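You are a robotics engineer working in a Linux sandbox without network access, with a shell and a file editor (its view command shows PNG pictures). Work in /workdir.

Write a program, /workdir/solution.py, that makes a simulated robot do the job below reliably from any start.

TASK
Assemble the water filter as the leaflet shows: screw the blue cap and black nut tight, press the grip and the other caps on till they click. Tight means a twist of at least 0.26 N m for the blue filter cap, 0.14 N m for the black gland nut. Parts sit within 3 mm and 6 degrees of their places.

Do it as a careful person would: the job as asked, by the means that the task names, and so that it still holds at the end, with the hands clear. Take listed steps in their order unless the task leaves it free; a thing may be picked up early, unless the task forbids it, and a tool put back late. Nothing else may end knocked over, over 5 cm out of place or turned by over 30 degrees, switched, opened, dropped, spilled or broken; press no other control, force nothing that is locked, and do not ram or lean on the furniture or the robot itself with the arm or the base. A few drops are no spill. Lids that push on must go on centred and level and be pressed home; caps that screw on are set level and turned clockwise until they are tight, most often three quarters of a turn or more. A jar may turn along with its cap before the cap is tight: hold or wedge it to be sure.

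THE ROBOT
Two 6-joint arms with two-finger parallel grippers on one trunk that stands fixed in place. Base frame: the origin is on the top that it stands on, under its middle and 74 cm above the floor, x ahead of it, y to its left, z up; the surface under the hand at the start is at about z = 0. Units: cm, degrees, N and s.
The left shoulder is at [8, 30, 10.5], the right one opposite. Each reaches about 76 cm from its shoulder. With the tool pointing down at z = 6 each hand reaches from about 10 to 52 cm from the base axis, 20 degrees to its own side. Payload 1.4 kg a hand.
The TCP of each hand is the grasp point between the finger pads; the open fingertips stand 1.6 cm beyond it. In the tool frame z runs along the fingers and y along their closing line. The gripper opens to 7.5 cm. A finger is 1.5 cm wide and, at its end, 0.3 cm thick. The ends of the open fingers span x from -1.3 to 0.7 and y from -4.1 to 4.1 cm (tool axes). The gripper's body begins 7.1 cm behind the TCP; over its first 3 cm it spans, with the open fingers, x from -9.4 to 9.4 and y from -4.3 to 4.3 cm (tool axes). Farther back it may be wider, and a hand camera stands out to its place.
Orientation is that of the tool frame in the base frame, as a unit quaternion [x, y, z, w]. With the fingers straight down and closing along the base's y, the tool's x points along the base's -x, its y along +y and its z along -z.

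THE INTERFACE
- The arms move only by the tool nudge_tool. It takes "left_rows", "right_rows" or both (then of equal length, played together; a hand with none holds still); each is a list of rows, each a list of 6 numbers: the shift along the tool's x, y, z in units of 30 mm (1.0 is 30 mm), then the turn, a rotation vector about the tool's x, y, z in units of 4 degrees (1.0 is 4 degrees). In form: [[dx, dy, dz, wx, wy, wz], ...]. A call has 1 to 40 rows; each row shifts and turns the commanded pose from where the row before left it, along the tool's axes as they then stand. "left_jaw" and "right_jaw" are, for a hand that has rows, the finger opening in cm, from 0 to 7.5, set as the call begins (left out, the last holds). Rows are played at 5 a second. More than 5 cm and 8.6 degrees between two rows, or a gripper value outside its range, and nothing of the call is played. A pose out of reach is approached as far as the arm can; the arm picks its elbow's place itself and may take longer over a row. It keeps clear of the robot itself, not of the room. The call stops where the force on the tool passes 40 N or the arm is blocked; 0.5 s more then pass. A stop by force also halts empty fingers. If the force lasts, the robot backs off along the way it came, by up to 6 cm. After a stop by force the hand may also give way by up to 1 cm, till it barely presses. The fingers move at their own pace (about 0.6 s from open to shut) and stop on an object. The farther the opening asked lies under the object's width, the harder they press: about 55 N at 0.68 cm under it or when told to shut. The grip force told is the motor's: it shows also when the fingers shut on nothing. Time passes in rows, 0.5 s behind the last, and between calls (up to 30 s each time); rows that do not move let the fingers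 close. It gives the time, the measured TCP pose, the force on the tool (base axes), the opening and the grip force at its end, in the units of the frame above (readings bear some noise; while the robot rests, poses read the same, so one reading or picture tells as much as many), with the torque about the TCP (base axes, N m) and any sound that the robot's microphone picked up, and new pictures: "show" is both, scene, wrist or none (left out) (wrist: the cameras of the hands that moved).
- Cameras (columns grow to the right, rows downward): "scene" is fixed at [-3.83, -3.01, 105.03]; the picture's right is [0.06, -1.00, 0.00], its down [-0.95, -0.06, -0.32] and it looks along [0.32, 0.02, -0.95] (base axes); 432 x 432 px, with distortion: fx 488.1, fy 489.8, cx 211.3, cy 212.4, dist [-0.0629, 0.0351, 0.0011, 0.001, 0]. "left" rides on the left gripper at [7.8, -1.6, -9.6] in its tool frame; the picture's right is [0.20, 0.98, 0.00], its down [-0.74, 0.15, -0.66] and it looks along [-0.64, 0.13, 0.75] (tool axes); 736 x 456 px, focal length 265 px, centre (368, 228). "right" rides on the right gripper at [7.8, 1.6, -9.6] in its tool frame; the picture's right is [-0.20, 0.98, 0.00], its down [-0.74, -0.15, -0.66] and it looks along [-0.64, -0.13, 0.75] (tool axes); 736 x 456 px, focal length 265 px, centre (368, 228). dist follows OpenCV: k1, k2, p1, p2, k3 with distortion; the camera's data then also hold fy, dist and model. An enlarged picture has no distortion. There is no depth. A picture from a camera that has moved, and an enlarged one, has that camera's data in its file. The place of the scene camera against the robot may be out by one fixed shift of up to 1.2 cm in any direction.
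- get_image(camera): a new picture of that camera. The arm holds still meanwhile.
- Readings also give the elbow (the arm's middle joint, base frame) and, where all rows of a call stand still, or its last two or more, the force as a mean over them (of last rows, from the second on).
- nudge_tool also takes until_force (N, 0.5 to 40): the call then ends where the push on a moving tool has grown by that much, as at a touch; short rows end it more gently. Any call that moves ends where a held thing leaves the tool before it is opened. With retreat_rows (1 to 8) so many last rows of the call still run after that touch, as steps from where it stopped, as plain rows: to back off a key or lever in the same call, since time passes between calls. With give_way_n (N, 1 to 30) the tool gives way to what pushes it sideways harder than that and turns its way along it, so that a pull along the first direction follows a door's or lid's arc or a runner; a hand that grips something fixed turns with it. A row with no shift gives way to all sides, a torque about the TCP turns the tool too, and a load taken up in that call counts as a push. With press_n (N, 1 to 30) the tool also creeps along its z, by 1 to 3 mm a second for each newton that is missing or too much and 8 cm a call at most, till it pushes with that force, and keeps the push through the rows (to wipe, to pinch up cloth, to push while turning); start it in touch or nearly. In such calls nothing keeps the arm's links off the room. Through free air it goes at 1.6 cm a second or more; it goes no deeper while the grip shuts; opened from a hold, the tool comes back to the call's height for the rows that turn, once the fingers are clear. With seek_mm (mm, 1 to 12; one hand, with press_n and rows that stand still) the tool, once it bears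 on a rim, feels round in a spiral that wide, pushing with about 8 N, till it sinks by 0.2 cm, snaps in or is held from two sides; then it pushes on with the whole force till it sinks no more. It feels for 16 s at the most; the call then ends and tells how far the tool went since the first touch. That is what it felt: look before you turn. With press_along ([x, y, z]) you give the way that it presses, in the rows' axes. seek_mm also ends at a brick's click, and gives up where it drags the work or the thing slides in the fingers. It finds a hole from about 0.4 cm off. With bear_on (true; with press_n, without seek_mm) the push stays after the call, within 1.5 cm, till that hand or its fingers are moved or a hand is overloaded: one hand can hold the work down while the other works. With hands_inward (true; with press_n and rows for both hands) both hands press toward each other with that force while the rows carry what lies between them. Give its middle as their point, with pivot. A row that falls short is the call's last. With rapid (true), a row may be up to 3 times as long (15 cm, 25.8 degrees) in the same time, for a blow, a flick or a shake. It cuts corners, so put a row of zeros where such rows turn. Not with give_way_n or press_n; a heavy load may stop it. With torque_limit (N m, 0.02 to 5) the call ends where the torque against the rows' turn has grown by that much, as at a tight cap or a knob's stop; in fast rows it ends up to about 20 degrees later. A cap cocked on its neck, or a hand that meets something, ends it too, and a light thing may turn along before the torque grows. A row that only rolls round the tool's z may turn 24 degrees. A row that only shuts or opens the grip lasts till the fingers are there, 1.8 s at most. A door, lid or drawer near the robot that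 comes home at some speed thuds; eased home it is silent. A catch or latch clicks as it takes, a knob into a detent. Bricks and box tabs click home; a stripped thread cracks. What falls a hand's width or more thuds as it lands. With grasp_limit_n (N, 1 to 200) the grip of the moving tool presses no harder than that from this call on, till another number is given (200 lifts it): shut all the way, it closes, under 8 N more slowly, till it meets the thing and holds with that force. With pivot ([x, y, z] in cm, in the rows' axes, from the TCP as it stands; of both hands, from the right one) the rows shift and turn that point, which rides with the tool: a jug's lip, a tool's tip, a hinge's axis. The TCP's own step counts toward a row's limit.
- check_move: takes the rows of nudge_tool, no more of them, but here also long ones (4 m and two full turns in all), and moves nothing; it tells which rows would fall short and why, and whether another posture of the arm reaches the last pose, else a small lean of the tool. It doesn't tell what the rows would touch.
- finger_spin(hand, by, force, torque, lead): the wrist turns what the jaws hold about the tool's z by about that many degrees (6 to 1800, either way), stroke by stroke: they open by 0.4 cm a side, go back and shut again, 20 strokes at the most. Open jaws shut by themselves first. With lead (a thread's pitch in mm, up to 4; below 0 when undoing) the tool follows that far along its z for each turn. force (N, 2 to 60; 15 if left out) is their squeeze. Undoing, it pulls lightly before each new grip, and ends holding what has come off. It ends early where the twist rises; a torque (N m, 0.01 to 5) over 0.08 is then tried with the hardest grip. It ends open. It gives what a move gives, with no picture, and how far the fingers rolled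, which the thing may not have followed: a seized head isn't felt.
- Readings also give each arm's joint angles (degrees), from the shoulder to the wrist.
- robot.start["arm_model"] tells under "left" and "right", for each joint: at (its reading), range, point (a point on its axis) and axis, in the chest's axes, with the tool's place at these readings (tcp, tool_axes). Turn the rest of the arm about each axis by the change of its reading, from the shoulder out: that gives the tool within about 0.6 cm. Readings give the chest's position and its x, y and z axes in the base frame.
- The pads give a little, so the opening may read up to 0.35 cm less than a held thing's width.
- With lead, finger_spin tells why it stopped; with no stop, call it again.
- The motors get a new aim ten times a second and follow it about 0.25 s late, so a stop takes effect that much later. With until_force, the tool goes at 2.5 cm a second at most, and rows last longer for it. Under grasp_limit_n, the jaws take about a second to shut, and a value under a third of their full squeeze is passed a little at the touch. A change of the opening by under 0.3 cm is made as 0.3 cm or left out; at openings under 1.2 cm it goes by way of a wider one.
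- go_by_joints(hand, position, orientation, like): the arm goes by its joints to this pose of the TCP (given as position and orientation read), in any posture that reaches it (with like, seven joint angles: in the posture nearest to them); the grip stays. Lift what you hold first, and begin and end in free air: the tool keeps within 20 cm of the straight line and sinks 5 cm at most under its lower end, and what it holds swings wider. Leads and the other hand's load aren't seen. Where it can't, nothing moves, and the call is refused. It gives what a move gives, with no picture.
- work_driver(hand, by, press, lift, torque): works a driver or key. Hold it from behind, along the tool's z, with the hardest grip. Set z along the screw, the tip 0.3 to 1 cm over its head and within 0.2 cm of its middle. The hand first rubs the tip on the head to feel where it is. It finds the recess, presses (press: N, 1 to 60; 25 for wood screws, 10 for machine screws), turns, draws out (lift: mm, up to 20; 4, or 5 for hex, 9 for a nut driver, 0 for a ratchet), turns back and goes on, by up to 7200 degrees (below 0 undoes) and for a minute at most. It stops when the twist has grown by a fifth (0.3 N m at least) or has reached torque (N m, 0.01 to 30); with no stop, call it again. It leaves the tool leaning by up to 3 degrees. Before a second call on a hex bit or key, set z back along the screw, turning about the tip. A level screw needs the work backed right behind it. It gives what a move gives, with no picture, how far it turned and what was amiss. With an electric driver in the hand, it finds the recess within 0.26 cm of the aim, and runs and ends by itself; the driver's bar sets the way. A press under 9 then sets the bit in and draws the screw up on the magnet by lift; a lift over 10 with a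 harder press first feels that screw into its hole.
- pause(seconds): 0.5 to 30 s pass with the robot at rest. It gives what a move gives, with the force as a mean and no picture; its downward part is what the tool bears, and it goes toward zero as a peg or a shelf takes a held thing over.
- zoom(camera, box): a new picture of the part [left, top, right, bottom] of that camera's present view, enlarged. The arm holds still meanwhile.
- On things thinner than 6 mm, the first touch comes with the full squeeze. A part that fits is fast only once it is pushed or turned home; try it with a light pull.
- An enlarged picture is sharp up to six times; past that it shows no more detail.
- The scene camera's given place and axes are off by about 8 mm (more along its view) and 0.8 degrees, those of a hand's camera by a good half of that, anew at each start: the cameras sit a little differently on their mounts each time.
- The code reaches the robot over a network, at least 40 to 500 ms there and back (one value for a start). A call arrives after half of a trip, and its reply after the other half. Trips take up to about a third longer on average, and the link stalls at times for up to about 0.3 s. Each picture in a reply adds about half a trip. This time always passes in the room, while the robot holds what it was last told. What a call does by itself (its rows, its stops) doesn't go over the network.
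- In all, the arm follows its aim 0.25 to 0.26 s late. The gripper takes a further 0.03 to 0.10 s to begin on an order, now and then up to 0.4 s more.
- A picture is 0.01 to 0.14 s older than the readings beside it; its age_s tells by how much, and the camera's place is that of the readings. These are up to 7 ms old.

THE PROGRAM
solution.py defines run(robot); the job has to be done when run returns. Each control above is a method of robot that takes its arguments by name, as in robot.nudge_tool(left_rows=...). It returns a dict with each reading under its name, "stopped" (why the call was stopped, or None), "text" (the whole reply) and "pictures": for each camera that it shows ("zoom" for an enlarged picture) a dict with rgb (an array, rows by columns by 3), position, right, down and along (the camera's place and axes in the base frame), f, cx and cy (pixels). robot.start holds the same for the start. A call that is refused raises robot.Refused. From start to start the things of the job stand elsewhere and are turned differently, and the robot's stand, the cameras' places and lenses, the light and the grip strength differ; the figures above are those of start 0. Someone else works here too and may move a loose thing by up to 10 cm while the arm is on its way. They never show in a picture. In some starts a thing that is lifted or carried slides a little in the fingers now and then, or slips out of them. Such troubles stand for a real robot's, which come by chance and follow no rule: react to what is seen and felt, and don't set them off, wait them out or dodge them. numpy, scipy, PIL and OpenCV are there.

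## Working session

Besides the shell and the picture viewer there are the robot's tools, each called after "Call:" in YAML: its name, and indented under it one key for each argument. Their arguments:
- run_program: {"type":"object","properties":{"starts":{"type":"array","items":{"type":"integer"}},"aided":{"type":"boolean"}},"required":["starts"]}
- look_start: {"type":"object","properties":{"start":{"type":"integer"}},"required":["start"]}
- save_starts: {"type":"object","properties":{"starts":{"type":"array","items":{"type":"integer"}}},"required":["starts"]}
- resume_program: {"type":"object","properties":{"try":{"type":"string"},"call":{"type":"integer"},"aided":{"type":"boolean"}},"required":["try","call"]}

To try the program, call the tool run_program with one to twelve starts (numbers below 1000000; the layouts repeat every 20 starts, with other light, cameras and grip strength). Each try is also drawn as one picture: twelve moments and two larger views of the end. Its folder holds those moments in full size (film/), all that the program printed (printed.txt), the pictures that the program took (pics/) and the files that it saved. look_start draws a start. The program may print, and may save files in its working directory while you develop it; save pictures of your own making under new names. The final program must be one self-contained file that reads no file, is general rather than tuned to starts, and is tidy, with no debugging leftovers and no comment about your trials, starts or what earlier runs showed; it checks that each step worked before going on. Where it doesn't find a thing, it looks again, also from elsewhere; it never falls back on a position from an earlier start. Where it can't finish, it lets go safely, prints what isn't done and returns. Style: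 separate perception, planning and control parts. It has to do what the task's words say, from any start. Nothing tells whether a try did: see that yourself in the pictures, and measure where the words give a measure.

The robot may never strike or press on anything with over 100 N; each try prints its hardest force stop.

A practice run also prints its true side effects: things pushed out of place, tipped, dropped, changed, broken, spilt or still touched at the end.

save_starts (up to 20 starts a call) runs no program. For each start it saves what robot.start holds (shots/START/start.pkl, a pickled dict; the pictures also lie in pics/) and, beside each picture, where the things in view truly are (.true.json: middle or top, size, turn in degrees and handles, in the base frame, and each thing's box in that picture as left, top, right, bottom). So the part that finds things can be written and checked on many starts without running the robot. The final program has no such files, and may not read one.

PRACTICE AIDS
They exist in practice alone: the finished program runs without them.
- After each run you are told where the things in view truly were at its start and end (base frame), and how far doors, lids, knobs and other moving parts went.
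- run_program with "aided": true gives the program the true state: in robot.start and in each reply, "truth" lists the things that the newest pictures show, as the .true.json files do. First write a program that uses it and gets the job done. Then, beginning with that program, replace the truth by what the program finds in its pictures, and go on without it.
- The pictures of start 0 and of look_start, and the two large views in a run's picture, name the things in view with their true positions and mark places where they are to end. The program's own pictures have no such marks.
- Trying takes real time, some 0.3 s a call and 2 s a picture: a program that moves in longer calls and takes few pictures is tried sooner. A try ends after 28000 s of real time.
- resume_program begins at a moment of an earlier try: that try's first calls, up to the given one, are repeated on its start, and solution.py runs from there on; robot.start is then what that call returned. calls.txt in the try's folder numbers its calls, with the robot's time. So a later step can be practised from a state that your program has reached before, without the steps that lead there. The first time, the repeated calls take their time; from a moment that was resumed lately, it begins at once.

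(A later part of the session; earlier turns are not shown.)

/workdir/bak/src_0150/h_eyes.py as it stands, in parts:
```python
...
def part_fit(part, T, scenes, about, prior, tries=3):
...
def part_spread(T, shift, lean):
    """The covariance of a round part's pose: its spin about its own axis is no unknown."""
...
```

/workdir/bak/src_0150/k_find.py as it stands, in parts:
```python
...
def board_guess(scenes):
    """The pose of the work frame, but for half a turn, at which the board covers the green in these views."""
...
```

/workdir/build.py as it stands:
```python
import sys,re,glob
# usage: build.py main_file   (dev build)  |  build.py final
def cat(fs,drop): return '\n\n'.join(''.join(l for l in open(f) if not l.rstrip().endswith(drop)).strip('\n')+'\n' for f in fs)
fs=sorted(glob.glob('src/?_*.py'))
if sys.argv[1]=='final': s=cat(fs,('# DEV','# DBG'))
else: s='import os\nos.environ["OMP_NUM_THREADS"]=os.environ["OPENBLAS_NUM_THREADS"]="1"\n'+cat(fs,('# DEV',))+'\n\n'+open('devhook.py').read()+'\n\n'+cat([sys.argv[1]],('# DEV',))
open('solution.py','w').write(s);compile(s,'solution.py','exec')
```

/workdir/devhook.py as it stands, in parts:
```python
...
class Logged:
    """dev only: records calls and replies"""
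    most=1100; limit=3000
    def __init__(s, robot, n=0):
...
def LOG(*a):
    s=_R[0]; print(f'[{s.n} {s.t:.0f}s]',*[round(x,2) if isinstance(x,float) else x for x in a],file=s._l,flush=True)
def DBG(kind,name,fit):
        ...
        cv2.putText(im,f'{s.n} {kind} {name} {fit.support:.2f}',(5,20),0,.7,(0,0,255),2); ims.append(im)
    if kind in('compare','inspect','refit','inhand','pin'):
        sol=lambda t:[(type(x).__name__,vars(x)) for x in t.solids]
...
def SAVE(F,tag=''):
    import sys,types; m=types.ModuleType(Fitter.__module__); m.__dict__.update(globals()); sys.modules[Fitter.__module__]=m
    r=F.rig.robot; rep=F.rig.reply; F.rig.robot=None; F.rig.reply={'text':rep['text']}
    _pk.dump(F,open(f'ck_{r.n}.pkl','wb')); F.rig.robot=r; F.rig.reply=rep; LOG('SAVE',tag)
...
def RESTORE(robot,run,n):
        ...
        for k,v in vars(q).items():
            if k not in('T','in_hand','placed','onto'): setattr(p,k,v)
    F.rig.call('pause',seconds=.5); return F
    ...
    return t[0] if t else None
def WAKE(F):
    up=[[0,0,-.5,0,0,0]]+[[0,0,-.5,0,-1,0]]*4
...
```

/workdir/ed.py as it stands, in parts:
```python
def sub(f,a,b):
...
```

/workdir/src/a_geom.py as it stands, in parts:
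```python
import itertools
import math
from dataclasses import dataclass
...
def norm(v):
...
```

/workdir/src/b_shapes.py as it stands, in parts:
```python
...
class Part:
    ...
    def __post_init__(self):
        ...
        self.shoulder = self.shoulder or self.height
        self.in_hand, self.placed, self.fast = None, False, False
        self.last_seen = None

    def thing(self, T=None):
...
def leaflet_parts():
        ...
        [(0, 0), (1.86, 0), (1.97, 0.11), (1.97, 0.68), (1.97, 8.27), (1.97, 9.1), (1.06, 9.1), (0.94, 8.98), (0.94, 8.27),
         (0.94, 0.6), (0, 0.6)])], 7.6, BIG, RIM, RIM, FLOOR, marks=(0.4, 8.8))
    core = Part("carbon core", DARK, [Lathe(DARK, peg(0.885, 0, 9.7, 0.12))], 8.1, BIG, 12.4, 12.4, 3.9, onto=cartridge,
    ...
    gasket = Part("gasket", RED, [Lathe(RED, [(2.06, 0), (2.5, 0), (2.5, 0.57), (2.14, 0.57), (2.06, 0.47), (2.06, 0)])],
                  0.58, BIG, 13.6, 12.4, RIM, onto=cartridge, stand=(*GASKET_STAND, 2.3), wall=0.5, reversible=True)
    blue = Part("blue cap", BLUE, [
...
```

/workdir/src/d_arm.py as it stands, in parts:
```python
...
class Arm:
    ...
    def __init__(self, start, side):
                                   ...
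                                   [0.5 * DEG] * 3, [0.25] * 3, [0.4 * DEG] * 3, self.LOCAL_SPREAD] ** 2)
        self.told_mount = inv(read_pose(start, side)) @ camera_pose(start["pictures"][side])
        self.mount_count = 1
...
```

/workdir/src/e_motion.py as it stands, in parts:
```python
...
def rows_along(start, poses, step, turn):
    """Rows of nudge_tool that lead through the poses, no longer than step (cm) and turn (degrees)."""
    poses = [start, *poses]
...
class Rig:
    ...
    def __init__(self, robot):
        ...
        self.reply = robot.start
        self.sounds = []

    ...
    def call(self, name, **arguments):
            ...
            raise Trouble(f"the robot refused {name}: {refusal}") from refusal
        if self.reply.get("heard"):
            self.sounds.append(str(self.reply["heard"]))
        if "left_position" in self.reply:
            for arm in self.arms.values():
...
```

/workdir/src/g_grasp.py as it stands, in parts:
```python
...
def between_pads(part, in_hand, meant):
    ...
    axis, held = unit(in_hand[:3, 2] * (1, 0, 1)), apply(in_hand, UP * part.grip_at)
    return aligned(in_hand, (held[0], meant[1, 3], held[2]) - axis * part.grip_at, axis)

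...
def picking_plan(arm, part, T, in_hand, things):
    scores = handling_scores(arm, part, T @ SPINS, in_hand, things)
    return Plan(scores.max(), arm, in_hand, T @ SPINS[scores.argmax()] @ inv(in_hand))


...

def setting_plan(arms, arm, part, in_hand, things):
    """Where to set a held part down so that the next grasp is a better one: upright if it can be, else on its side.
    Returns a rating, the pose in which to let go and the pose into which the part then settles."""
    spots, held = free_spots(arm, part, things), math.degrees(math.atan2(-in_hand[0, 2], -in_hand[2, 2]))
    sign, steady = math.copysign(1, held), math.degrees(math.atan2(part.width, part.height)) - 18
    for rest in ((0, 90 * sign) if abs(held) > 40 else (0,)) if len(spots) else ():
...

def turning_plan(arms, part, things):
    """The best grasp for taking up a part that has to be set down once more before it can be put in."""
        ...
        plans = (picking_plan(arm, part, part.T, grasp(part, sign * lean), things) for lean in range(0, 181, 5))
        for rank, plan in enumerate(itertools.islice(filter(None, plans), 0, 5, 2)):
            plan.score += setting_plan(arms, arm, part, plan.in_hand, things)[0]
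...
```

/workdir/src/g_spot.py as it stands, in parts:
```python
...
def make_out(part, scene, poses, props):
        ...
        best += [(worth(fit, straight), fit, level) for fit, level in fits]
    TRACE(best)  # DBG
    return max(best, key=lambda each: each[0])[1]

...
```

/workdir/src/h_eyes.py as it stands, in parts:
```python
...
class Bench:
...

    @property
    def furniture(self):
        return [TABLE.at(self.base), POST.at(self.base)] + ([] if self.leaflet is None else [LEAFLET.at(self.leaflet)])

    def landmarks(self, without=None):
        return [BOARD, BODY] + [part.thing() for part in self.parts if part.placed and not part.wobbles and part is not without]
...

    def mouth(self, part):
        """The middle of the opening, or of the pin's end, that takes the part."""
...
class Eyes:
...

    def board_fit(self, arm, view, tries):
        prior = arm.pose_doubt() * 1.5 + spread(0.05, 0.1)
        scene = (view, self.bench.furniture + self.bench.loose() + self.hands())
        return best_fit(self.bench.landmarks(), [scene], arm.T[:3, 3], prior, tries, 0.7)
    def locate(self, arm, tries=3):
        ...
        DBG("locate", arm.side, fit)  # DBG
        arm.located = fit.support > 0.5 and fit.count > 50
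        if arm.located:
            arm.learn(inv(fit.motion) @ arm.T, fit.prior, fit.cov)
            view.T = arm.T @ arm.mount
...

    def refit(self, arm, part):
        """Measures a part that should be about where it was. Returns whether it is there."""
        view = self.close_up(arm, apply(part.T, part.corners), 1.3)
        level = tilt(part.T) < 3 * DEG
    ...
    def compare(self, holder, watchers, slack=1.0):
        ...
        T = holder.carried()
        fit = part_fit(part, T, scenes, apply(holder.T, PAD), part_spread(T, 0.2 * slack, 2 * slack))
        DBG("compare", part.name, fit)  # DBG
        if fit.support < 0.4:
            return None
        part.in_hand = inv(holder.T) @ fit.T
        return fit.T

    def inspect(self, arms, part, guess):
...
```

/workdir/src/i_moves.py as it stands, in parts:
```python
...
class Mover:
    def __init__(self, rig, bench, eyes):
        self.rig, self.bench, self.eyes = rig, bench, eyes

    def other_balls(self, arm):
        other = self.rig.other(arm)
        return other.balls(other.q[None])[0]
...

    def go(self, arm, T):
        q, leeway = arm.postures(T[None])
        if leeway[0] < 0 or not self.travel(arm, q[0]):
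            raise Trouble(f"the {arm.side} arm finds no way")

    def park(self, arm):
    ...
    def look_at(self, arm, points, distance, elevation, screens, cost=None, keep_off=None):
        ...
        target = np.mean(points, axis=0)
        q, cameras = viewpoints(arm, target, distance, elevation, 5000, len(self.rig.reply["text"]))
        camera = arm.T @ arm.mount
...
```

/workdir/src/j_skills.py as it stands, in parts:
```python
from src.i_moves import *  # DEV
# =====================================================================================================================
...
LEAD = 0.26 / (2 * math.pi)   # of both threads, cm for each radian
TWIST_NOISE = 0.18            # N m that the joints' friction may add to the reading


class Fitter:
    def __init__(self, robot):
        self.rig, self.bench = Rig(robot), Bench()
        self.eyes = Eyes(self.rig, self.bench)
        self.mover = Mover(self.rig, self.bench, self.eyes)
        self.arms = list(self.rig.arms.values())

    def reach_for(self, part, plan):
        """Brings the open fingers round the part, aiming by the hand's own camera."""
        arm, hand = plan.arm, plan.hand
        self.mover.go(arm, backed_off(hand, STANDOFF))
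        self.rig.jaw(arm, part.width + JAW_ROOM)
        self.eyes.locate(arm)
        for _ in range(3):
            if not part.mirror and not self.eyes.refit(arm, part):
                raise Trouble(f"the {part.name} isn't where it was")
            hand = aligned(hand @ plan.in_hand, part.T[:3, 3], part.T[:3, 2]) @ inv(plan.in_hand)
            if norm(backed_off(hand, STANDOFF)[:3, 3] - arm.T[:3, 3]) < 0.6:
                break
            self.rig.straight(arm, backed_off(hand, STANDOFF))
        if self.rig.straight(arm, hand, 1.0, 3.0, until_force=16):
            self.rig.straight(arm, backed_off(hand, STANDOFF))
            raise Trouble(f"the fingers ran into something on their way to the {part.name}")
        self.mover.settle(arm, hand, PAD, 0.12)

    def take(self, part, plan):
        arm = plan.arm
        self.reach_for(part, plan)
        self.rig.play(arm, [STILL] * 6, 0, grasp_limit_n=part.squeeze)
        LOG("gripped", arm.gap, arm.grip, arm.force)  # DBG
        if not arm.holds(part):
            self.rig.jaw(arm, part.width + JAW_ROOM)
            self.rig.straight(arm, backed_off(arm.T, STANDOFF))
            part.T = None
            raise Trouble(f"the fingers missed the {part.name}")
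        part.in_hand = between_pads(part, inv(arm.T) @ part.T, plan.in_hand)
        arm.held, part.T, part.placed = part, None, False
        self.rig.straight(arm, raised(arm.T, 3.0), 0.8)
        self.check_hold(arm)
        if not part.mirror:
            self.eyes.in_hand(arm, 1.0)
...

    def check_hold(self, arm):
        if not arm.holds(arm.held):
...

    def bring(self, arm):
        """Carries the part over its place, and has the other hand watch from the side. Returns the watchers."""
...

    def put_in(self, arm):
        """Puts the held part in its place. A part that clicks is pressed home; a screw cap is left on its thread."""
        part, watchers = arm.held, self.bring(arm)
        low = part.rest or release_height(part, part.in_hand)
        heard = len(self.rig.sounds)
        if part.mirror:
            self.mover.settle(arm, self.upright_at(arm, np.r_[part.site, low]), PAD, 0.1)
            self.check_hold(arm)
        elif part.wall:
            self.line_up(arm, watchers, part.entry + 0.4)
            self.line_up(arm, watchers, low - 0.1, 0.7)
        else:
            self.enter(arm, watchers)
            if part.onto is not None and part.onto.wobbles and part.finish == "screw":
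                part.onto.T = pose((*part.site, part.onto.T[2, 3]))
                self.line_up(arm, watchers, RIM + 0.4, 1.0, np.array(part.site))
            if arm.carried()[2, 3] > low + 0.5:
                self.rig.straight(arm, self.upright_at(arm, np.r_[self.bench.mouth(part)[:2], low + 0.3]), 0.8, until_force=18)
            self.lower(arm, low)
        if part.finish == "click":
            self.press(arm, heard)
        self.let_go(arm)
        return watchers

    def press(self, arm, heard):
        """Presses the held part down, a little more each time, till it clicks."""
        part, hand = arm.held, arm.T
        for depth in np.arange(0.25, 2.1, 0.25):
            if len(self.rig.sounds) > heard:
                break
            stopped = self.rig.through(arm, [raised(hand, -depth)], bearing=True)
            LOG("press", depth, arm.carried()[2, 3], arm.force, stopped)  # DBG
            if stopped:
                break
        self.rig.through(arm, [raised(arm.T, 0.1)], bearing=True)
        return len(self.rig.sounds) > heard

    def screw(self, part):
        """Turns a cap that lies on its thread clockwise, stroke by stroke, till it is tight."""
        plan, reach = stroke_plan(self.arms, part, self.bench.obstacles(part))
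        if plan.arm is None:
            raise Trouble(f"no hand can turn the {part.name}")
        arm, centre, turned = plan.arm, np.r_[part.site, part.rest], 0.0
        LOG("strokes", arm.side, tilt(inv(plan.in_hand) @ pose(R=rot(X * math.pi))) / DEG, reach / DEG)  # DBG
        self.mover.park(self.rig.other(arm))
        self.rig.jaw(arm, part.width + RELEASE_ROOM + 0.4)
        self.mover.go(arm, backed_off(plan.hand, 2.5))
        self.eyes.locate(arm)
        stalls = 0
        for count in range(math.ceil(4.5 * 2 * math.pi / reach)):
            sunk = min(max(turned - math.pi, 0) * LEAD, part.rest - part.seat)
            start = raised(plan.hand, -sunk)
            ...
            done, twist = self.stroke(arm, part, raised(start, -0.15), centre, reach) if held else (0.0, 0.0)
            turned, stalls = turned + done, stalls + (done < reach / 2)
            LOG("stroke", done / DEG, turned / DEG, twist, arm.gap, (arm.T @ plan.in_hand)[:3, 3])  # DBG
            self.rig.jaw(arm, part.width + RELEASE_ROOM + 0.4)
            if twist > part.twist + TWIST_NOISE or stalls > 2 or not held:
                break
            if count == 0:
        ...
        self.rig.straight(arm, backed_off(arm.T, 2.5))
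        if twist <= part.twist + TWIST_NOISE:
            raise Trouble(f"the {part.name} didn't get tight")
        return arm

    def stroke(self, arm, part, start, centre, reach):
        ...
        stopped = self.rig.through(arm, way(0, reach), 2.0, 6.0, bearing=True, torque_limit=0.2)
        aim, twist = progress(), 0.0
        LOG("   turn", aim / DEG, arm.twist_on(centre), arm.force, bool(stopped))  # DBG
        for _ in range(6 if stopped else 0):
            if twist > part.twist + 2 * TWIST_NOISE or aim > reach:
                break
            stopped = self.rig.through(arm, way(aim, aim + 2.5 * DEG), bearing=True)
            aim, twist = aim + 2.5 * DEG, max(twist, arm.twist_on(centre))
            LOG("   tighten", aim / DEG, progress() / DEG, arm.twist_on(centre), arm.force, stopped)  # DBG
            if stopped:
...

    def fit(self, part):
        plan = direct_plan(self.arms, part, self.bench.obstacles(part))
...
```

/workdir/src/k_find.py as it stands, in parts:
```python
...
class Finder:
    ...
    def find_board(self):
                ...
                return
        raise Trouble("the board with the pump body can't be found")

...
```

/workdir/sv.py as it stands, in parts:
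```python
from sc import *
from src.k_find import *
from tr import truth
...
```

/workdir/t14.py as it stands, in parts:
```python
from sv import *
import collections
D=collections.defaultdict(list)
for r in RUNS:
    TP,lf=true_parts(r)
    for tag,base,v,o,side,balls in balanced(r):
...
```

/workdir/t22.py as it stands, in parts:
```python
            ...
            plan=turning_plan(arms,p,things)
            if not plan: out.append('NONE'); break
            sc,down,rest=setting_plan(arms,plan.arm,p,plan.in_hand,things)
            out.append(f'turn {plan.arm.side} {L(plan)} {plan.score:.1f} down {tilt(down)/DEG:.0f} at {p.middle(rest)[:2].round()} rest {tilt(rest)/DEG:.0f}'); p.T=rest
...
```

```bash
cd /workdir; export OMP_NUM_THREADS=1 OPENBLAS_NUM_THREADS=1; python - <<'E'
from ed import sub
import os
# ---------------- shapes
sub('src/b_shapes.py',"""        self.in_hand, self.placed, self.fast = None, False, False
        self.last_seen = None
""","""        self.in_hand, self.last_seen = None, None
        self.upheld = self.stand is not None    # it is in its stand or at its place, not on the board or the table
        self.placed, self.fast = False, False
        self.misses = []                        # poses of a hand in which it could not be taken

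    @property
    def done(self):
        return self.placed and (self.fast or self.finish == "slide")
""")
sub('src/b_shapes.py',"FLOOR, marks=(0.4, 8.8))","FLOOR, marks=(0.4, 8.8), straddle=2.6)")
sub('src/b_shapes.py',"wall=0.5, reversible=True)","wall=0.5, reversible=True,\n                  straddle=4.3)")
# ---------------- arm
sub('src/d_arm.py',"""        self.told_mount = inv(read_pose""","""        self.first_doubt = self.doubt.copy()
        self.told_mount = inv(read_pose""")
# ---------------- grasp
sub('src/g_grasp.py',"return aligned(in_hand, (held[0]","return aligned(meant, (held[0]")
sub('src/g_grasp.py',"""    scores = handling_scores(arm, part, T @ SPINS, in_hand, things)
    return Plan(scores.max(), arm, in_hand, T @ SPINS[scores.argmax()] @ inv(in_hand))
""","""    scores, hands = handling_scores(arm, part, T @ SPINS, in_hand, things), T @ SPINS @ inv(in_hand)
    for missed in part.misses:
        scores -= 2.0 * ((hands[:, :3, :3] * missed[:3, :3]).sum((1, 2)) > 1 + 2 * math.cos(35 * DEG))
    return Plan(scores.max(), arm, in_hand, hands[scores.argmax()])
""")
sub('src/g_grasp.py',"def setting_plan(","""def lean_of(in_hand):
    return math.degrees(math.atan2(-in_hand[0, 2], -in_hand[2, 2]))


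def setting_plan(""")
sub('src/g_grasp.py',"math.degrees(math.atan2(-in_hand[0, 2], -in_hand[2, 2]))\n    sign","lean_of(in_hand)\n    sign")
sub('src/g_grasp.py',"def turning_plan(","""def any_setting(arm, part, in_hand, things):
    \"\"\"A pose in which the held part can be let go on a free spot, however it then falls; or None.\"\"\"
    spots = free_spots(arm, part, things)
    if not len(spots):
        return None
    poses = np.concatenate([laid(part, spots, lean_of(in_hand) - pitch) for pitch in (0, 20, 40)])
    scores = handling_scores(arm, part, poses, in_hand, things) + poses[:, 2, 2]
    return poses[scores.argmax()] if scores.max() > -np.inf else None


def turning_plan(""")
sub('src/g_grasp.py',"for rank, plan in enumerate(itertools.islice(filter(None, plans), 0, 5, 2)):","for plan in itertools.islice(filter(None, plans), 0, 5, 2):")
# ---------------- eyes
sub('src/h_eyes.py',"""    def landmarks(self""","""    @property
    def ground(self):
        return [BOARD] + self.furniture[:1] + self.furniture[2:]

    def landmarks(self""")
sub('src/h_eyes.py',"""    def board_fit(self, arm, view, tries):
        prior = arm.pose_doubt() * 1.5 + spread(0.05, 0.1)
""","""    def board_fit(self, arm, view, tries, slack=1.0):
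        prior = arm.pose_doubt() * 1.5 + spread(0.05 * slack, 0.1 * slack)
""")
sub('src/h_eyes.py',"""        arm.located = fit.support > 0.5 and fit.count > 50
        if arm.located:
""","""        arm.located = fit.support > (0.5 if fit.count > 50 else 0.72) and fit.count > 20
        if not arm.located and fit.points > 120:
            fit = self.board_fit(arm, view, 8, 14)
            DBG("relocate", arm.side, fit)  # DBG
            arm.located = fit.support > 0.6 and fit.count > 80
            arm.doubt = arm.doubt + 0.3 * arm.first_doubt * arm.located
        if arm.located:
""")
sub('src/h_eyes.py',"""    def refit(self, arm, part):
        \"\"\"Measures a part that should be about where it was. Returns whether it is there.\"\"\"
""","""    def examine(self, arm, part, view, pixel, least):
        \"\"\"Takes a close look at what a whole view shows at a pixel. Returns the part's pose, if it is the part.\"\"\"
        things = self.bench.things(part)
        poses = rest_poses(part, view, pixel, things)
        if part.T is not None:
            poses.insert(0, (part.T, BOARD_TOP * (apply(part.T, part.corners)[:, 2].min() > BOARD_TOP / 2)))
        if not poses:
            return None
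        close = self.close_up(arm, [part.middle(T) for T, _ in poses], math.hypot(part.radius, part.height / 2) + 0.8)
        fit = make_out(part, (close, self.others(part)), poses, things)
        DBG("examine", part.name, fit)  # DBG
        LOG("   made out", part.middle(fit.T), tilt(fit.T) / DEG)  # DBG
        return fit.T if convincing(part, fit, least) else None

    def recognise(self, arm, part, view):
        \"\"\"Makes out anew how a loose part lies, from near by. Returns whether it is still there.\"\"\"
        mark = apply(part.T, UP * (part.marks[-1] if part.marks else part.height / 2))
        part.T = self.examine(arm, part, view, view.project(mark), 0.6)
        return part.T is not None

    def refit(self, arm, part):
        \"\"\"Measures a part that should be about where it was. Returns whether it is there.\"\"\"
""")
sub('src/h_eyes.py',"""        fit = part_fit(part, T, scenes, apply(holder.T, PAD), part_spread(T, 0.2 * slack, 2 * slack))
        DBG("compare", part.name, fit)  # DBG
        if fit.support < 0.4:
            return None
        part.in_hand = inv(holder.T) @ fit.T
        return fit.T
""","""        for doubt, enough in ((slack, 0.4), (4.0, 0.5)):
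            fit = part_fit(part, T, scenes, apply(holder.T, PAD), part_spread(T, 0.2 * doubt, 2 * doubt))
            DBG("compare", part.name, fit)  # DBG
            if fit.support > enough:
                part.in_hand = inv(holder.T) @ fit.T
                return fit.T
        return None
""")
# ---------------- mover
sub('src/i_moves.py',"""        self.rig, self.bench, self.eyes = rig, bench, eyes

""","""        self.rig, self.bench, self.eyes = rig, bench, eyes
        self.seeds = itertools.count()

""")
sub('src/i_moves.py',"len(self.rig.reply[\"text\"])","next(self.seeds)")
sub('src/i_moves.py',"""    def go(self, arm, T):
        q, leeway = arm.postures(T[None])
        if leeway[0] < 0 or not self.travel(arm, q[0]):
            raise Trouble(f"the {arm.side} arm finds no way")
""","""    def room(self, arm, gap=None):
        return clearance(arm.balls(arm.q[None], gap), self.bench.obstacles())[0]

    def go(self, arm, T, jaw=None):
        \"\"\"Takes the hand to a pose. The fingers get the opening `jaw` before they leave, if there is room for it.\"\"\"
        if jaw is not None and jaw < arm.gap - 0.3 and self.room(arm, jaw) > 0.3:
            self.rig.jaw(arm, jaw)
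        q, leeway = arm.postures(T[None])
        if leeway[0] < 0 or not self.travel(arm, q[0]):
            raise Trouble(f"the {arm.side} arm finds no way")
        if jaw is not None and abs(min(jaw, 7.5) - arm.gap) > 0.3:
            self.rig.jaw(arm, jaw)

    def get_clear(self, arm):
        \"\"\"Draws the hand back from whatever it is close to. A held part is lifted straight out.\"\"\"
        if arm.held is None and arm.grip > 8:
            self.rig.jaw(arm, arm.gap + RELEASE_ROOM + 0.4)
        for _ in range(6):
            if self.room(arm) > 0.5:
                break
            self.rig.straight(arm, backed_off(arm.T, 2.0) if arm.held is None else raised(arm.T, 2.0))
""")
os.remove('src/k_find.py'); os.rename('src/j_skills.py','src/k_skills.py')
E
cat > src/j_find.py <<'E'
from src.i_moves import *  # DEV
# =====================================================================================================================
# PERCEPTION: looking round for the board, the leaflet and the parts
# =====================================================================================================================

class Finder:
    PLACES = np.array([(12, 12), (12, -10), (12, 38), (12, -34), (-7, 38), (-8, -34), (-7, 16), (-8, -12)], float)

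    def __init__(self, rig, bench, eyes, mover):
        self.rig, self.bench, self.eyes, self.mover = rig, bench, eyes, mover
        self.arms = list(rig.arms.values())
        self.stations = []

    def wake(self):
        """Lifts both hands off the table, and measures where their cameras sit."""
        rows = [[0, 0, -0.5, 0, 0, 0]] + [[0, 0, -0.5, 0, -1, 0]] * 4
        self.rig.call("nudge_tool", left_rows=rows, right_rows=rows)
        for arm in self.arms:
            for x in (30, 38, 24):
                if self.eyes.find_mount(arm):
                    break
                self.mover.look_at(arm, np.array([(x, 30 if arm.side == "left" else -30, 0)]), (30, 40), (58, 88), [])

    def set_base(self, base, doubt):
        self.bench.base = base
        for arm in self.arms:
            arm.set_work(base, doubt, doubt)

    def find_board(self):
        for x, y in ((34, 12), (30, 6), (38, 18), (34, 22)):
            for arm, side in zip(self.arms, (1, -1)):
                self.mover.look_at(arm, apply(self.bench.base, [(x, side * y, 0)]), (34, 44), (58, 88), [])
            views = [self.rig.picture(arm) for arm in self.arms]
            middle = board_guess([(view, self.eyes.hands()) for view in views])
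            guesses = [pose((3, 0, 0)) @ inv(middle @ pose(R=rot(UP * flip))) @ self.bench.base for flip in (0, math.pi)]
            scores = []
            for base in guesses:
                self.set_base(base, 0 if scores else 1.5)
                for arm, view in zip(self.arms, views):
                    view.T = arm.T @ arm.mount
                scores.append(sum(self.eyes.board_fit(arm, view, 4).score for arm, view in zip(self.arms, views)))
            self.set_base(guesses[np.argmax(scores)], 0)
            LOG("board", inv(self.bench.base)[:3, 3], scores)  # DBG
            views = [self.eyes.locate(arm, 8) for arm in self.arms]
            if all(arm.located for arm in self.arms):
                self.bench.board_found = True
                for arm, view in zip(self.arms, views):
                    arm.gains = white_balance(view, self.eyes.hands())
                return
        raise Trouble("the board with the pump body can't be found")

    def overlook(self, place, elevation=(58, 88)):
        """Brings a camera over a place, from where none has looked yet. Returns its arm, or None."""
        def staleness(eyes):
            return sum(3 * np.exp(-(np.linalg.norm(eyes - eye, axis=1) / 10) ** 2) for eye in self.stations)

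        for arm in self.arms[::1 if place[1] > 0 else -1]:
            if self.mover.look_at(arm, np.r_[place, 0][None], (28, 40), elevation, [], staleness):
                self.stations.append((arm.T @ arm.mount)[:3, 3])
                return arm
        return None

    def find_leaflet(self):
        scenes = []
        for place in self.PLACES[:4]:
            arm = self.overlook(place)
            if arm is not None:
                scenes.append((self.eyes.locate(arm), self.eyes.hands() + [BOARD, BODY]))
            if len(scenes) > 1:
                fit = leaflet_fit(scenes)
                DBG("leaflet", "", fit)  # DBG
                self.bench.leaflet = fit.T if fit.support > 0.5 else None
                if fit.support > 0.65:
                    break

    def scan(self, arm, parts):
        """Looks for the parts in what the arm's camera now shows."""
        view, ground = self.eyes.locate(arm), None
        links = self.mover.other_balls(arm)[:12]
        for part in sorted(parts, key=lambda each: -each.radius):
            if ground is None:
                ground = open_ground(view, self.bench.ground, self.bench.landmarks()[1:] + self.bench.loose() + self.eyes.hands())
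            pixels = [pixel for pixel in patches(view, part, ground)
                      if apply(inv(self.bench.base), view.on_level(pixel, 1))[0] > 12
                      and np.all(np.linalg.norm(np.cross(links[:, :3] - view.eye, view.rays(pixel)), axis=1) > links[:, 3])]
            for pixel in pixels[:3]:
                part.T, part.upheld = self.eyes.examine(arm, part, view, pixel, 0.78), False
                if part.T is not None:
                    LOG("FOUND", part.name, part.middle(), tilt(part.T) / DEG)  # DBG
                    ground = None
                    break

    def search(self, parts, arms=(), near=None, rounds=3):
        """Looks for parts from where these arms are, then round a point, then all over the table, ever more from the side."""
        def missing():
            return [part for part in parts if part.T is None]

        for arm in arms:
            if missing():
                self.scan(arm, missing())
        places = np.roll(self.PLACES, -2, axis=0)
        if near is not None:
            self.stations = []
            places = np.vstack([near[:2], near[:2], places[np.argsort(np.linalg.norm(places - near[:2], axis=1))]])
        for elevation, place in itertools.product(((58, 88), (42, 70), (35, 88))[:rounds], places):
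            if not missing():
                break
            arm = self.overlook(place, elevation)
            if arm is not None:
                self.scan(arm, missing())

    def survey(self):
        self.wake()
        self.find_board()
        self.find_leaflet()
        self.search(self.bench.parts, self.arms, rounds=2)
        self.bench.unknown_height = 0
E
python - <<'E'
from ed import sub
f='src/k_skills.py'
sub(f,"from src.i_moves import *","from src.j_find import *")
s=open(f).read()
i=s.index('class Fitter'); j=s.index('    def check_hold')
s=s[:i]+'''class Fitter:
    def __init__(self, rig, bench, eyes, mover):
        self.rig, self.bench, self.eyes, self.mover = rig, bench, eyes, mover
        self.arms = list(rig.arms.values())

    def aim_at(self, part, plan):
        """Stands off from the part and measures it with the hand's own camera. Returns the hand's pose for the grasp."""
        arm, hand = plan.arm, plan.hand
        self.mover.go(arm, backed_off(hand, STANDOFF), part.width + JAW_ROOM)
        view = self.eyes.locate(arm)
        for attempt in range(0 if part.mirror else 3):
            part.last_seen = part.middle()
            if not (self.eyes.refit(arm, part) if part.upheld or attempt else self.eyes.recognise(arm, part, view)):
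                raise Trouble(f"the {part.name} isn't seen where it was")
            flip = part.reversible and part.T[:3, 2] @ (hand @ plan.in_hand)[:3, 2] < 0
            part.T = part.T @ pose(UP * part.height, rot(X * math.pi)) if flip else part.T
            T = aligned(hand @ plan.in_hand, part.T[:3, 3], part.T[:3, 2])
            change, hand = twist_between(hand, T @ inv(plan.in_hand)), T @ inv(plan.in_hand)
            if (norm(change[:3]) > 2.5 or norm(change[3:]) > 15 * DEG
                    or handling_scores(arm, part, T[None], plan.in_hand, self.bench.obstacles(part))[0] == -np.inf):
                return None
            if norm(backed_off(hand, STANDOFF)[:3, 3] - arm.T[:3, 3]) < 0.6:
                break
            self.rig.straight(arm, backed_off(hand, STANDOFF))
        return hand

    def take(self, part, plan):
        """Takes the part up, unless it turns out to lie so that the plan won't do."""
        arm = plan.arm
        part.misses.append(plan.hand)
        hand = self.aim_at(part, plan)
        if hand is None:
            part.misses.pop()
            return
        if self.rig.straight(arm, hand, 1.0, 3.0, until_force=18):
            self.rig.straight(arm, backed_off(hand, STANDOFF))
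            raise Trouble(f"the fingers were stopped on their way to the {part.name}")
        self.mover.settle(arm, hand, PAD, 0.12)
        self.rig.play(arm, [STILL] * 6, 0, grasp_limit_n=part.squeeze)
        LOG("gripped", arm.gap, arm.grip, arm.force)  # DBG
        if not arm.holds(part):
            self.rig.jaw(arm, part.width + JAW_ROOM)
            self.rig.straight(arm, backed_off(arm.T, STANDOFF))
            raise Trouble(f"the fingers missed the {part.name}")
        part.in_hand = between_pads(part, inv(arm.T) @ part.T, plan.in_hand)
        lift = max(3.0, part.over + HOVER - part.T[2, 3]) if self.bench.at_site(part) else 3.0
        arm.held, part.T, part.placed = part, None, False
        self.rig.straight(arm, raised(arm.T, lift), 0.8)
        self.check_hold(arm)
        part.misses = []
        if not part.mirror:
            self.eyes.in_hand(arm, 1.0)
        LOG("lifted", arm.gap, arm.grip, twist_between(plan.in_hand, aligned(plan.in_hand, part.in_hand[:3, 3], part.in_hand[:3, 2]), PAD))  # DBG

'''+s[j:]
i=s.index('    def bring')
s=s[:i]+'''    def set_down(self, arm):
        """Puts the held part on a free spot, from where it can be taken in a better way."""
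        part, things = arm.held, self.bench.obstacles()
        _, T, settled = setting_plan(self.arms, arm, part, part.in_hand, things)
        if T is None:
            T = settled = any_setting(arm, part, part.in_hand, things)
        if T is None:
            raise Trouble(f"there is nowhere to put the {part.name} down")
        LOG("SET DOWN", part.middle(T), tilt(T) / DEG, tilt(settled) / DEG)  # DBG
        hand = T @ inv(part.in_hand)
        self.mover.go(arm, raised(hand, 2.5))
        self.check_hold(arm)
        self.eyes.locate(arm)
        if not part.mirror:
            self.eyes.in_hand(arm, 1.5)
        sunk = apply(T, part.corners)[:, 2].min() - apply(hand @ part.in_hand, part.corners)[:, 2].min()
        self.mover.settle(arm, raised(hand, sunk + 0.6), PAD, 0.12, 2)
        self.lower(arm, arm.carried()[2, 3] - 0.65)
        self.let_go(arm)
        part.T, part.upheld = settled, False

'''+s[i:]
i=s.index('    def put_in'); j=s.index('    def screw')
s=s[:i]+'''    def put_in(self, arm):
        """Puts the held part in its place. A part that clicks is pressed home; a screw cap is left on its thread."""
        part, watchers = arm.held, self.bring(arm)
        low = part.rest or release_height(part, part.in_hand)
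        clicks = self.rig.clicks
        if part.mirror:
            self.mover.settle(arm, self.upright_at(arm, np.r_[part.site, low]), PAD, 0.1)
            self.check_hold(arm)
        elif part.wall:
            self.line_up(arm, watchers, part.entry + 0.4)
            self.line_up(arm, watchers, low - 0.1, 0.7)
        else:
            self.enter(arm, watchers)
            if part.onto is not None and part.onto.wobbles and part.finish == "screw":
                part.onto.T = pose((*part.site, part.onto.T[2, 3]))
                self.line_up(arm, watchers, RIM + 0.4, 1.0, np.array(part.site))
            if arm.carried()[2, 3] > low + 0.5:
                self.rig.straight(arm, self.upright_at(arm, np.r_[self.bench.mouth(part)[:2], low + 0.3]), 0.8, until_force=18)
            self.lower(arm, low)
        if part.finish == "click":
            part.fast = self.press(arm, clicks, 24)
        self.let_go(arm)
        part.upheld = True
        return watchers

    def press(self, arm, clicks, force):
        """Presses down, a little more each time, till it clicks or that force is reached. Returns whether it clicked."""
        hand = arm.T
        for depth in np.arange(0.3, 4.3, 0.3):
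            if self.rig.clicks > clicks:
                break
            stopped = self.rig.through(arm, [raised(hand, -depth)], bearing=True)
            LOG("press", depth, hand[2, 3] - arm.T[2, 3], arm.force, stopped)  # DBG
            if stopped or arm.force[2] > force or hand[2, 3] - arm.T[2, 3] > 1.2 + 0.04 * max(arm.force[2], 0):
                break
        self.rig.through(arm, [raised(arm.T, 0.1)], bearing=True)
        return self.rig.clicks > clicks

    def push(self, part):
        """Presses on top of a part that is in its place but not home, with the fingertips. Returns the arm."""
        plan = pushing_plan(self.arms, part, self.bench.obstacles(part))
        if not plan:
            raise Trouble(f"no hand can press on the {part.name}")
        arm, clicks = plan.arm, self.rig.clicks
        self.mover.go(arm, raised(plan.hand, 3), part.straddle)
        self.eyes.locate(arm)
        self.mover.settle(arm, raised(plan.hand, 0.3), TIP, 0.1)
        self.rig.straight(arm, plan.hand, 0.5)
        part.fast = self.press(arm, clicks, 32 if part.finish == "click" else 11) or part.fast
        self.rig.straight(arm, raised(plan.hand, 3))
        return arm

'''+s[j:]
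i=s.index('    def fit(self')
s=s[:i].rstrip()+'\n'
open(f,'w').write(s)
sub(f,"""        if plan.arm is None:
            raise Trouble(f"no hand can turn""","""        if not plan:
            raise Trouble(f"no hand can turn""")
sub(f,"""        self.rig.jaw(arm, part.width + RELEASE_ROOM + 0.4)
        self.mover.go(arm, backed_off(plan.hand, 2.5))
""","""        self.mover.go(arm, backed_off(plan.hand, 2.5), part.width + RELEASE_ROOM + 0.4)
""")
sub(f,"""        arm, centre, turned = plan.arm, np.r_[part.site, part.rest], 0.0
""","""        arm, centre = plan.arm, np.r_[part.site, part.rest]
""")
sub(f,"max(turned - math.pi, 0)","max(part.turned - math.pi, 0)")
sub(f,"turned, stalls = turned + done, stalls","part.turned, stalls = part.turned + done, stalls")
sub(f,"done / DEG, turned / DEG","done / DEG, part.turned / DEG")
sub(f,"""            if twist > part.twist + TWIST_NOISE or stalls > 2 or not held:
""","""            part.fast = twist > part.twist + TWIST_NOISE
            if part.fast or stalls > 2 or not held:
""")
sub(f,"""        if twist <= part.twist + TWIST_NOISE:
            raise Trouble(f"the {part.name} didn't get tight")
""","")
sub(f,"""        for _ in range(6 if stopped else 0):
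            if twist > part.twist + 2 * TWIST_NOISE or aim > reach:
                break
            stopped = self.rig.through(arm, way(aim, aim + 2.5 * DEG), bearing=True)
            aim, twist = aim + 2.5 * DEG, max(twist, arm.twist_on(centre))
""","""        for _ in range(16 if stopped else 0):
            if twist > part.twist + 1.6 * TWIST_NOISE or aim > reach + 6 * DEG or (twist < 0.12 and aim > begun + 9 * DEG):
                break
            step = (2.5 if twist < part.twist + 0.08 else 1.6) * DEG
            stopped = self.rig.through(arm, way(aim, aim + step), bearing=True)
            aim, twist = aim + step, max(twist, arm.twist_on(centre))
""")
sub(f,"aim, twist = progress(), 0.0","begun, aim, twist = progress(), progress(), 0.0")
sub(f,"TWIST_NOISE = 0.18 ","TWIST_NOISE = 0.2  ")
sub('src/b_shapes.py',"self.placed, self.fast = False, False","self.placed, self.fast, self.turned = False, False, 0.0")
sub('src/e_motion.py',"self.sounds = []","self.clicks = 0")
sub('src/e_motion.py',"""        if self.reply.get("heard"):
            self.sounds.append(str(self.reply["heard"]))
""","""        self.clicks += any(word in str(self.reply.get("heard")) for word in ("snap", "click"))
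""")
sub('src/h_eyes.py',"""    def mouth(self, part):""","""    def at_site(self, part):
        return part.upheld and part.T is not None and norm(part.T[:2, 3] - part.site) < 2

    def mouth(self, part):""")
E
cat > src/l_job.py <<'E'
from src.k_skills import *  # DEV
# =====================================================================================================================
# THE JOB: what to do next, and checking that it worked
# =====================================================================================================================

STEPS_PER_PART = 18


class Job:
    def __init__(self, robot):
        self.rig, self.bench = Rig(robot), Bench()
        self.eyes = Eyes(self.rig, self.bench)
        self.mover = Mover(self.rig, self.bench, self.eyes)
        self.finder = Finder(self.rig, self.bench, self.eyes, self.mover)
        self.fitter = Fitter(self.rig, self.bench, self.eyes, self.mover)
        self.arms = list(self.rig.arms.values())
        self.last_arm = self.arms[0]
        self.tries = collections.Counter()

    def count(self, part, step):
        """Counts a try at a step. Returns how many came before it."""
        self.tries[part, step] += 1
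        return self.tries[part, step] - 1

    def fit(self, part):
        """Works on a part till it is home. Returns whether it is."""
        for _ in range(STEPS_PER_PART):
            if part.done or self.tries[part, "search"] > 4 or self.tries[part, "fasten"] > 3:
                break
            try:
                self.advance(part)
            except Trouble as trouble:
                print(f"{part.name}: {trouble}")
                LOG("TROUBLE", trouble)  # DBG
                self.recover()
        return part.done

    def advance(self, part):
        holder = next((arm for arm in self.arms if arm.held is part), None)
        if holder is not None:
            self.place(holder, part)
        elif part.T is None:
            self.find(part)
        elif part.placed:
            self.fasten(part)
        elif self.bench.at_site(part):
            self.mend(part)
        else:
            self.pick(part)

    def find(self, part):
        self.count(part, "search")
        self.finder.search([part], [self.last_arm], part.last_seen)
        if part.T is None:
            self.tries[part, "search"] += 2
            self.suppose_at_rest(part)
            raise Trouble(f"the {part.name} isn't seen anywhere on the table")

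    def suppose_at_rest(self, part):
        """A part that isn't on the table may be in its stand or in its place: that is where to look next."""
        in_stand = part.stand is not None and part.in_hand is None
        part.T, part.upheld = pose(part.stand if in_stand else (*part.site, part.seat)), True

    def pick(self, part):
        things = self.bench.obstacles(part)
        plan = direct_plan(self.arms, part, part.T, things) or turning_plan(self.arms, part, things)
        if not plan:
            part.last_seen, part.T = part.middle(), None
            raise Trouble(f"no hand can take the {part.name} as it seems to lie")
        LOG("PLAN", part.name, plan.arm.side, lean_of(plan.in_hand), plan.score)  # DBG
        self.last_arm, self.tries[part, "put in"] = plan.arm, 0
        self.fitter.take(part, plan)

    def place(self, arm, part):
        fits = fitting_scores(arm, part, part.in_hand, self.bench.obstacles()).max() > -np.inf
        if fits and -20 < lean_of(part.in_hand) < 72 and self.count(part, "put in") < 2:
            self.check(part, [arm] + self.fitter.put_in(arm))
        else:
            self.fitter.set_down(arm)

    def fasten(self, part):
        self.count(part, "fasten")
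        SAVE(self, "fasten")  # DBG
        self.last_arm = self.fitter.screw(part) if part.finish == "screw" else self.fitter.push(part)
        self.check(part, [self.last_arm])
        if not part.fast:
            raise Trouble(f"the {part.name} isn't tight yet" if part.finish == "screw" else f"the {part.name} didn't click")

    def mend(self, part):
        """Deals with a part that is at its place but doesn't sit right: it is pushed down if level, else taken off."""
        if self.count(part, "mend") == 0 or part.mirror or part.fast or part.turned:
            self.check(part, [])
        elif tilt(part.T) < 9 * DEG and part.T[2, 3] > part.seat and self.count(part, "push") < 2 and part.finish != "screw":
            self.check(part, [self.fitter.push(part)])
        else:
            self.pick(part)

    def check(self, part, arms):
        """Looks whether the part sits in its place: with these arms as they stand, and else from elsewhere."""
        sunk = part.seat if part.finish != "screw" or part.fast else max(part.seat, part.rest - part.turned * LEAD * 0.75)
        meant, seen = pose((*part.site, sunk)), None
        for attempt in range(0 if part.mirror else 3):
            if attempt or not arms:
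                arms = self.finder.look_over(part, meant)
            T = self.eyes.inspect(arms, part, meant) if arms else None
            LOG("seated", part.name, None if T is None else (T[:3, 3], swing(UP, T[:3, 2]) / DEG))  # DBG
            if T is not None and norm(T[:2, 3] - part.site) < 0.6 and abs(T[2, 3] - sunk) < 0.3 and tilt(T) < 5.5 * DEG:
                part.T, part.placed = meant if part.fast or norm(T[:2, 3] - part.site) > 0.15 else T, True
                return
            seen = seen if T is None else T
        part.T, part.placed = meant if part.mirror or part.fast or part.turned else seen, part.mirror
        part.last_seen = meant[:3, 3]
        if not part.placed:
            raise Trouble(f"the {part.name} doesn't sit in its place")

    def recover(self):
        """Takes note of what has left the fingers, and gets both hands into free air."""
        for arm in self.arms:
            part = arm.held
            if part is not None and not arm.holds(part):
                part.last_seen, arm.held, self.last_arm = part.middle(arm.carried()), None, arm
                if norm(part.last_seen[:2] - part.site) < 1.5:
                    self.suppose_at_rest(part)
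            with contextlib.suppress(Trouble):
                self.mover.get_clear(arm)

    def leave(self):
        """Puts down whatever is still held, and takes both hands away."""
        for arm in self.arms * 2:
            try:
                if arm.held is not None:
                    self.fitter.set_down(arm)
                self.mover.get_clear(arm)
                self.mover.park(arm)
            except Trouble:
                self.recover()


def run(robot):
    job = Job(robot)
    try:
        job.finder.survey()
        for part in job.bench.parts:
            SAVE(job, part.name)  # DBG
            if not job.fit(part):
                break
    except Trouble as trouble:
        print(trouble)
    job.leave()
    undone = [part.name for part in job.bench.parts if not part.done]
    print("Not done: " + ", ".join(undone) if undone else "The water filter is assembled.")
E
python - <<'E'
from ed import sub
sub('src/a_geom.py',"import itertools\n","import collections\nimport contextlib\nimport itertools\n")
sub('src/j_find.py',"    def find_leaflet(self):",'''    def look_over(self, part, T):
        """Brings a camera to a fresh, near view of a part at the pose T. Returns a list of the arm that has it."""
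        top = apply(T, part.corners)
        top = top[top[:, 2] > top[:, 2].max() - 0.5]
        for arm in self.arms[::1 if len(self.stations) % 2 else -1]:
            if self.mover.look_at(arm, top, (16, 30), (22, 55), self.bench.things(part), self.staleness):
                self.stations.append((arm.T @ arm.mount)[:3, 3])
                self.eyes.locate(arm)
                return [arm]
        return []

    def find_leaflet(self):''')
sub('src/j_find.py','''    def overlook(self, place, elevation=(58, 88)):
        """Brings a camera over a place, from where none has looked yet. Returns its arm, or None."""
        def staleness(eyes):
            return sum(3 * np.exp(-(np.linalg.norm(eyes - eye, axis=1) / 10) ** 2) for eye in self.stations)

''','''    def staleness(self, eyes):
        return sum(3 * np.exp(-(np.linalg.norm(eyes - eye, axis=1) / 10) ** 2) for eye in self.stations)

    def overlook(self, place, elevation=(58, 88)):
        """Brings a camera over a place, from where none has looked yet. Returns its arm, or None."""
''')
sub('src/j_find.py',"[], staleness)","[], self.staleness)")
E
sed -i 's/from src.k_find import/from src.l_job import/' sv.py; python -c "import src.l_job"; sed -n '/def screw/,$p' src/k_skills.py
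```

```text
    def screw(self, part):
        """Turns a cap that lies on its thread clockwise, stroke by stroke, till it is tight."""
        plan, reach = stroke_plan(self.arms, part, self.bench.obstacles(part))
        if not plan:
            raise Trouble(f"no hand can turn the {part.name}")
        arm, centre = plan.arm, np.r_[part.site, part.rest]
        LOG("strokes", arm.side, tilt(inv(plan.in_hand) @ pose(R=rot(X * math.pi))) / DEG, reach / DEG)  # DBG
        self.mover.park(self.rig.other(arm))
        self.mover.go(arm, backed_off(plan.hand, 2.5), part.width + RELEASE_ROOM + 0.4)
        self.eyes.locate(arm)
        stalls = 0
        for count in range(math.ceil(4.5 * 2 * math.pi / reach)):
            sunk = min(max(part.turned - math.pi, 0) * LEAD, part.rest - part.seat)
            start = raised(plan.hand, -sunk)
            self.mover.settle(arm, start, PAD, 0.12, 2)
            self.rig.play(arm, [STILL] * 3, 0, grasp_limit_n=200)
            held = arm.holds(part)
            done, twist = self.stroke(arm, part, raised(start, -0.15), centre, reach) if held else (0.0, 0.0)
            part.turned, stalls = part.turned + done, stalls + (done < reach / 2)
            LOG("stroke", done / DEG, part.turned / DEG, twist, arm.gap, (arm.T @ plan.in_hand)[:3, 3])  # DBG
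            self.rig.jaw(arm, part.width + RELEASE_ROOM + 0.4)
            part.fast = twist > part.twist + TWIST_NOISE
            if part.fast or stalls > 2 or not held:
                break
            if count == 0:
                self.eyes.locate(arm)
            self.rig.through(arm, arc(arc(start, centre, -done)[-1], centre, done), 4.0, 7.6)
        self.rig.straight(arm, backed_off(arm.T, 2.5))
        return arm

    def stroke(self, arm, part, start, centre, reach):
        """One clockwise stroke. Returns how far the hand turned, and the twist that the cap then bore at rest."""
        def progress():
            return (twist_between(arm.T, start)[5] + 20 * DEG) % (2 * math.pi) - 20 * DEG

        def way(begin, end):
            return arc(arc(start, centre, -begin, -begin * LEAD)[-1], centre, begin - end, (begin - end) * LEAD)

        stopped = self.rig.through(arm, way(0, reach), 2.0, 6.0, bearing=True, torque_limit=0.2)
        begun, aim, twist = progress(), progress(), 0.0
        LOG("   turn", aim / DEG, arm.twist_on(centre), arm.force, bool(stopped))  # DBG
        for _ in range(16 if stopped else 0):
            if twist > part.twist + 1.6 * TWIST_NOISE or aim > reach + 6 * DEG or (twist < 0.12 and aim > begun + 9 * DEG):
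                break
            step = (2.5 if twist < part.twist + 0.08 else 1.6) * DEG
            stopped = self.rig.through(arm, way(aim, aim + step), bearing=True)
            aim, twist = aim + step, max(twist, arm.twist_on(centre))
            LOG("   tighten", aim / DEG, progress() / DEG, arm.twist_on(centre), arm.force, stopped)  # DBG
            if stopped:
                break
        self.rig.through(arm, [arm.T], bearing=True)
        return progress(), twist
```

```bash
cd /workdir; export OMP_NUM_THREADS=1 OPENBLAS_NUM_THREADS=1; python - <<'E'
from ed import sub
f='src/l_job.py'
s=open(f).read()
i=s.index('    def check(self'); j=s.index('    def recover')
s=s[:i]+'''    def check(self, part, arms):
        """Looks whether the part sits in its place: with these arms as they stand, and else from elsewhere."""
        highest = part.rest if part.finish == "screw" else part.seat
        meant, seen = pose((*part.site, part.seat if part.fast else highest)), None
        part.last_seen = meant[:3, 3]
        if part.mirror:
            part.T, part.placed = meant, True
            return
        for attempt in range(3):
            if attempt or not arms:
                arms = self.finder.look_over(part, meant)
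            T = self.eyes.inspect(arms, part, meant) if arms else None
            LOG("seated", part.name, None if T is None else (T[:3, 3], swing(UP, T[:3, 2]) / DEG))  # DBG
            if T is None:
                continue
            seen, off = T, norm(T[:2, 3] - part.site)
            if off < 0.6 and part.seat - 0.3 < T[2, 3] < highest + 0.3 and tilt(T) < 5.5 * DEG:
                part.fast = part.fast and T[2, 3] < part.seat + 0.3
                part.T, part.placed = meant if part.fast or off > 0.15 else T, True
                return
        part.T, part.placed = meant if part.fast or part.turned else seen, False
        raise Trouble(f"the {part.name} doesn't sit in its place")

'''+s[j:]
open(f,'w').write(s)
sub(f,'''        self.count(part, "search")
        self.finder.search''','''        if self.count(part, "search") == 0 and part.stand is not None and part.in_hand is None:
            self.suppose_at_rest(part)
            return
        self.finder.search''')
sub(f,"""            except Trouble as trouble:
                print(f"{part.name}: {trouble}")
                LOG("TROUBLE", trouble)  # DBG
""","""            except SETBACKS as trouble:
                print(f"{part.name}: {trouble}")
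                TROUBLE(trouble)  # DBG
""")
sub(f,"STEPS_PER_PART = 18\n","STEPS_PER_PART = 18\nSETBACKS = (Trouble, np.linalg.LinAlgError)\n")
sub(f,"""    except Trouble as trouble:
        print(trouble)""","""    except SETBACKS as trouble:
        print(trouble)
        TROUBLE(trouble)  # DBG""")
sub('src/g_spot.py',"    TRACE(best)  # DBG\n","")
sub('devhook.py',"if k not in('T','in_hand','placed','onto')","if k not in('T','in_hand','placed','onto','fast','turned','upheld','misses','last_seen')")
sub('devhook.py',"F.rig.reply={'text':rep['text']}","F.rig.reply={}")
sub('devhook.py',"most=1100; limit=3000","most=1500; limit=5000")
sub('devhook.py',"'inhand','pin')","'inhand','pin','examine')")
sub('devhook.py',"def WAKE(F):","""_bugs=[0]
def TROUBLE(e):
    LOG('TROUBLE',e)
    if not isinstance(e,Trouble):
        import traceback; LOG('BUG',traceback.format_exc()); _bugs[0]+=1
        if _bugs[0]>2: raise SystemExit('bugs')
def WAKE(F):""")
sub('devhook.py',"print(f'[{s.n} {s.t:.0f}s]'","print(f'[{s.n} {s.t:.0f}s {(_tm.time()-s.t0)/60:.0f}m]'")
E
cat > m5.py <<'E'
_run=run; SETBACKS=Exception
def run(robot):
    _run(Logged(robot)); LOG('END')
E
python build.py m5.py; python -m pyflakes solution.py 2>&1 | head; cat > chk.py <<'E'
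import ast,builtins,sys,symtable
src=open(sys.argv[1]).read(); g={}
exec(compile(src,'s','exec'),g)
def walk(t):
    for s in t.get_symbols():
        if s.is_global() and s.is_referenced() and s.get_name() not in g and not hasattr(builtins,s.get_name()): print('UNDEFINED',s.get_name(),t.get_name())
    for c in t.get_children(): walk(c)
walk(symtable.symtable(src,'s','exec'))
tree=ast.parse(src); names={n.id for n in ast.walk(tree) if isinstance(n,ast.Name) and isinstance(n.ctx,ast.Load)}|{n.attr for n in ast.walk(tree) if isinstance(n,ast.Attribute) and isinstance(n.ctx,ast.Load)}
for n in ast.walk(tree):
    if isinstance(n,(ast.FunctionDef,ast.ClassDef)) and n.name not in names and not n.name.startswith('__'): print('unused',n.name)
    if isinstance(n,ast.Attribute) and isinstance(n.ctx,ast.Store) and n.attr not in names: print('unused attr',n.attr)
for n in tree.body:
    if isinstance(n,ast.Assign):
        for m in ast.walk(n):
            if isinstance(m,ast.Name) and isinstance(m.ctx,ast.Store) and m.id not in names: print('unused const',m.id)
stored={n.attr for n in ast.walk(tree) if isinstance(n,ast.Attribute) and isinstance(n.ctx,ast.Store)}|{n.name for n in ast.walk(tree) if isinstance(n,ast.FunctionDef)}|{n.id for n in ast.walk(tree) if isinstance(n,ast.Name) and isinstance(n.ctx,ast.Store)}
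for n in ast.walk(tree):
    if isinstance(n,ast.Attribute) and n.attr not in stored and ast.unparse(n.value).split('.')[-1] in('self','arm','part','rig','bench','eyes','mover','finder','fitter','plan','fit','view'): print('NOATTR',ast.unparse(n))
E
python chk.py solution.py
```

```text
python3.13: No module named pyflakes
UNDEFINED x top
UNDEFINED y top
UNDEFINED z top
UNDEFINED t top
UNDEFINED xs top
UNDEFINED r top
UNDEFINED a top
UNDEFINED lean top
UNDEFINED bearing top
unused lever
unused tube
unused RESTORE
unused AIDED
unused KEEP
```

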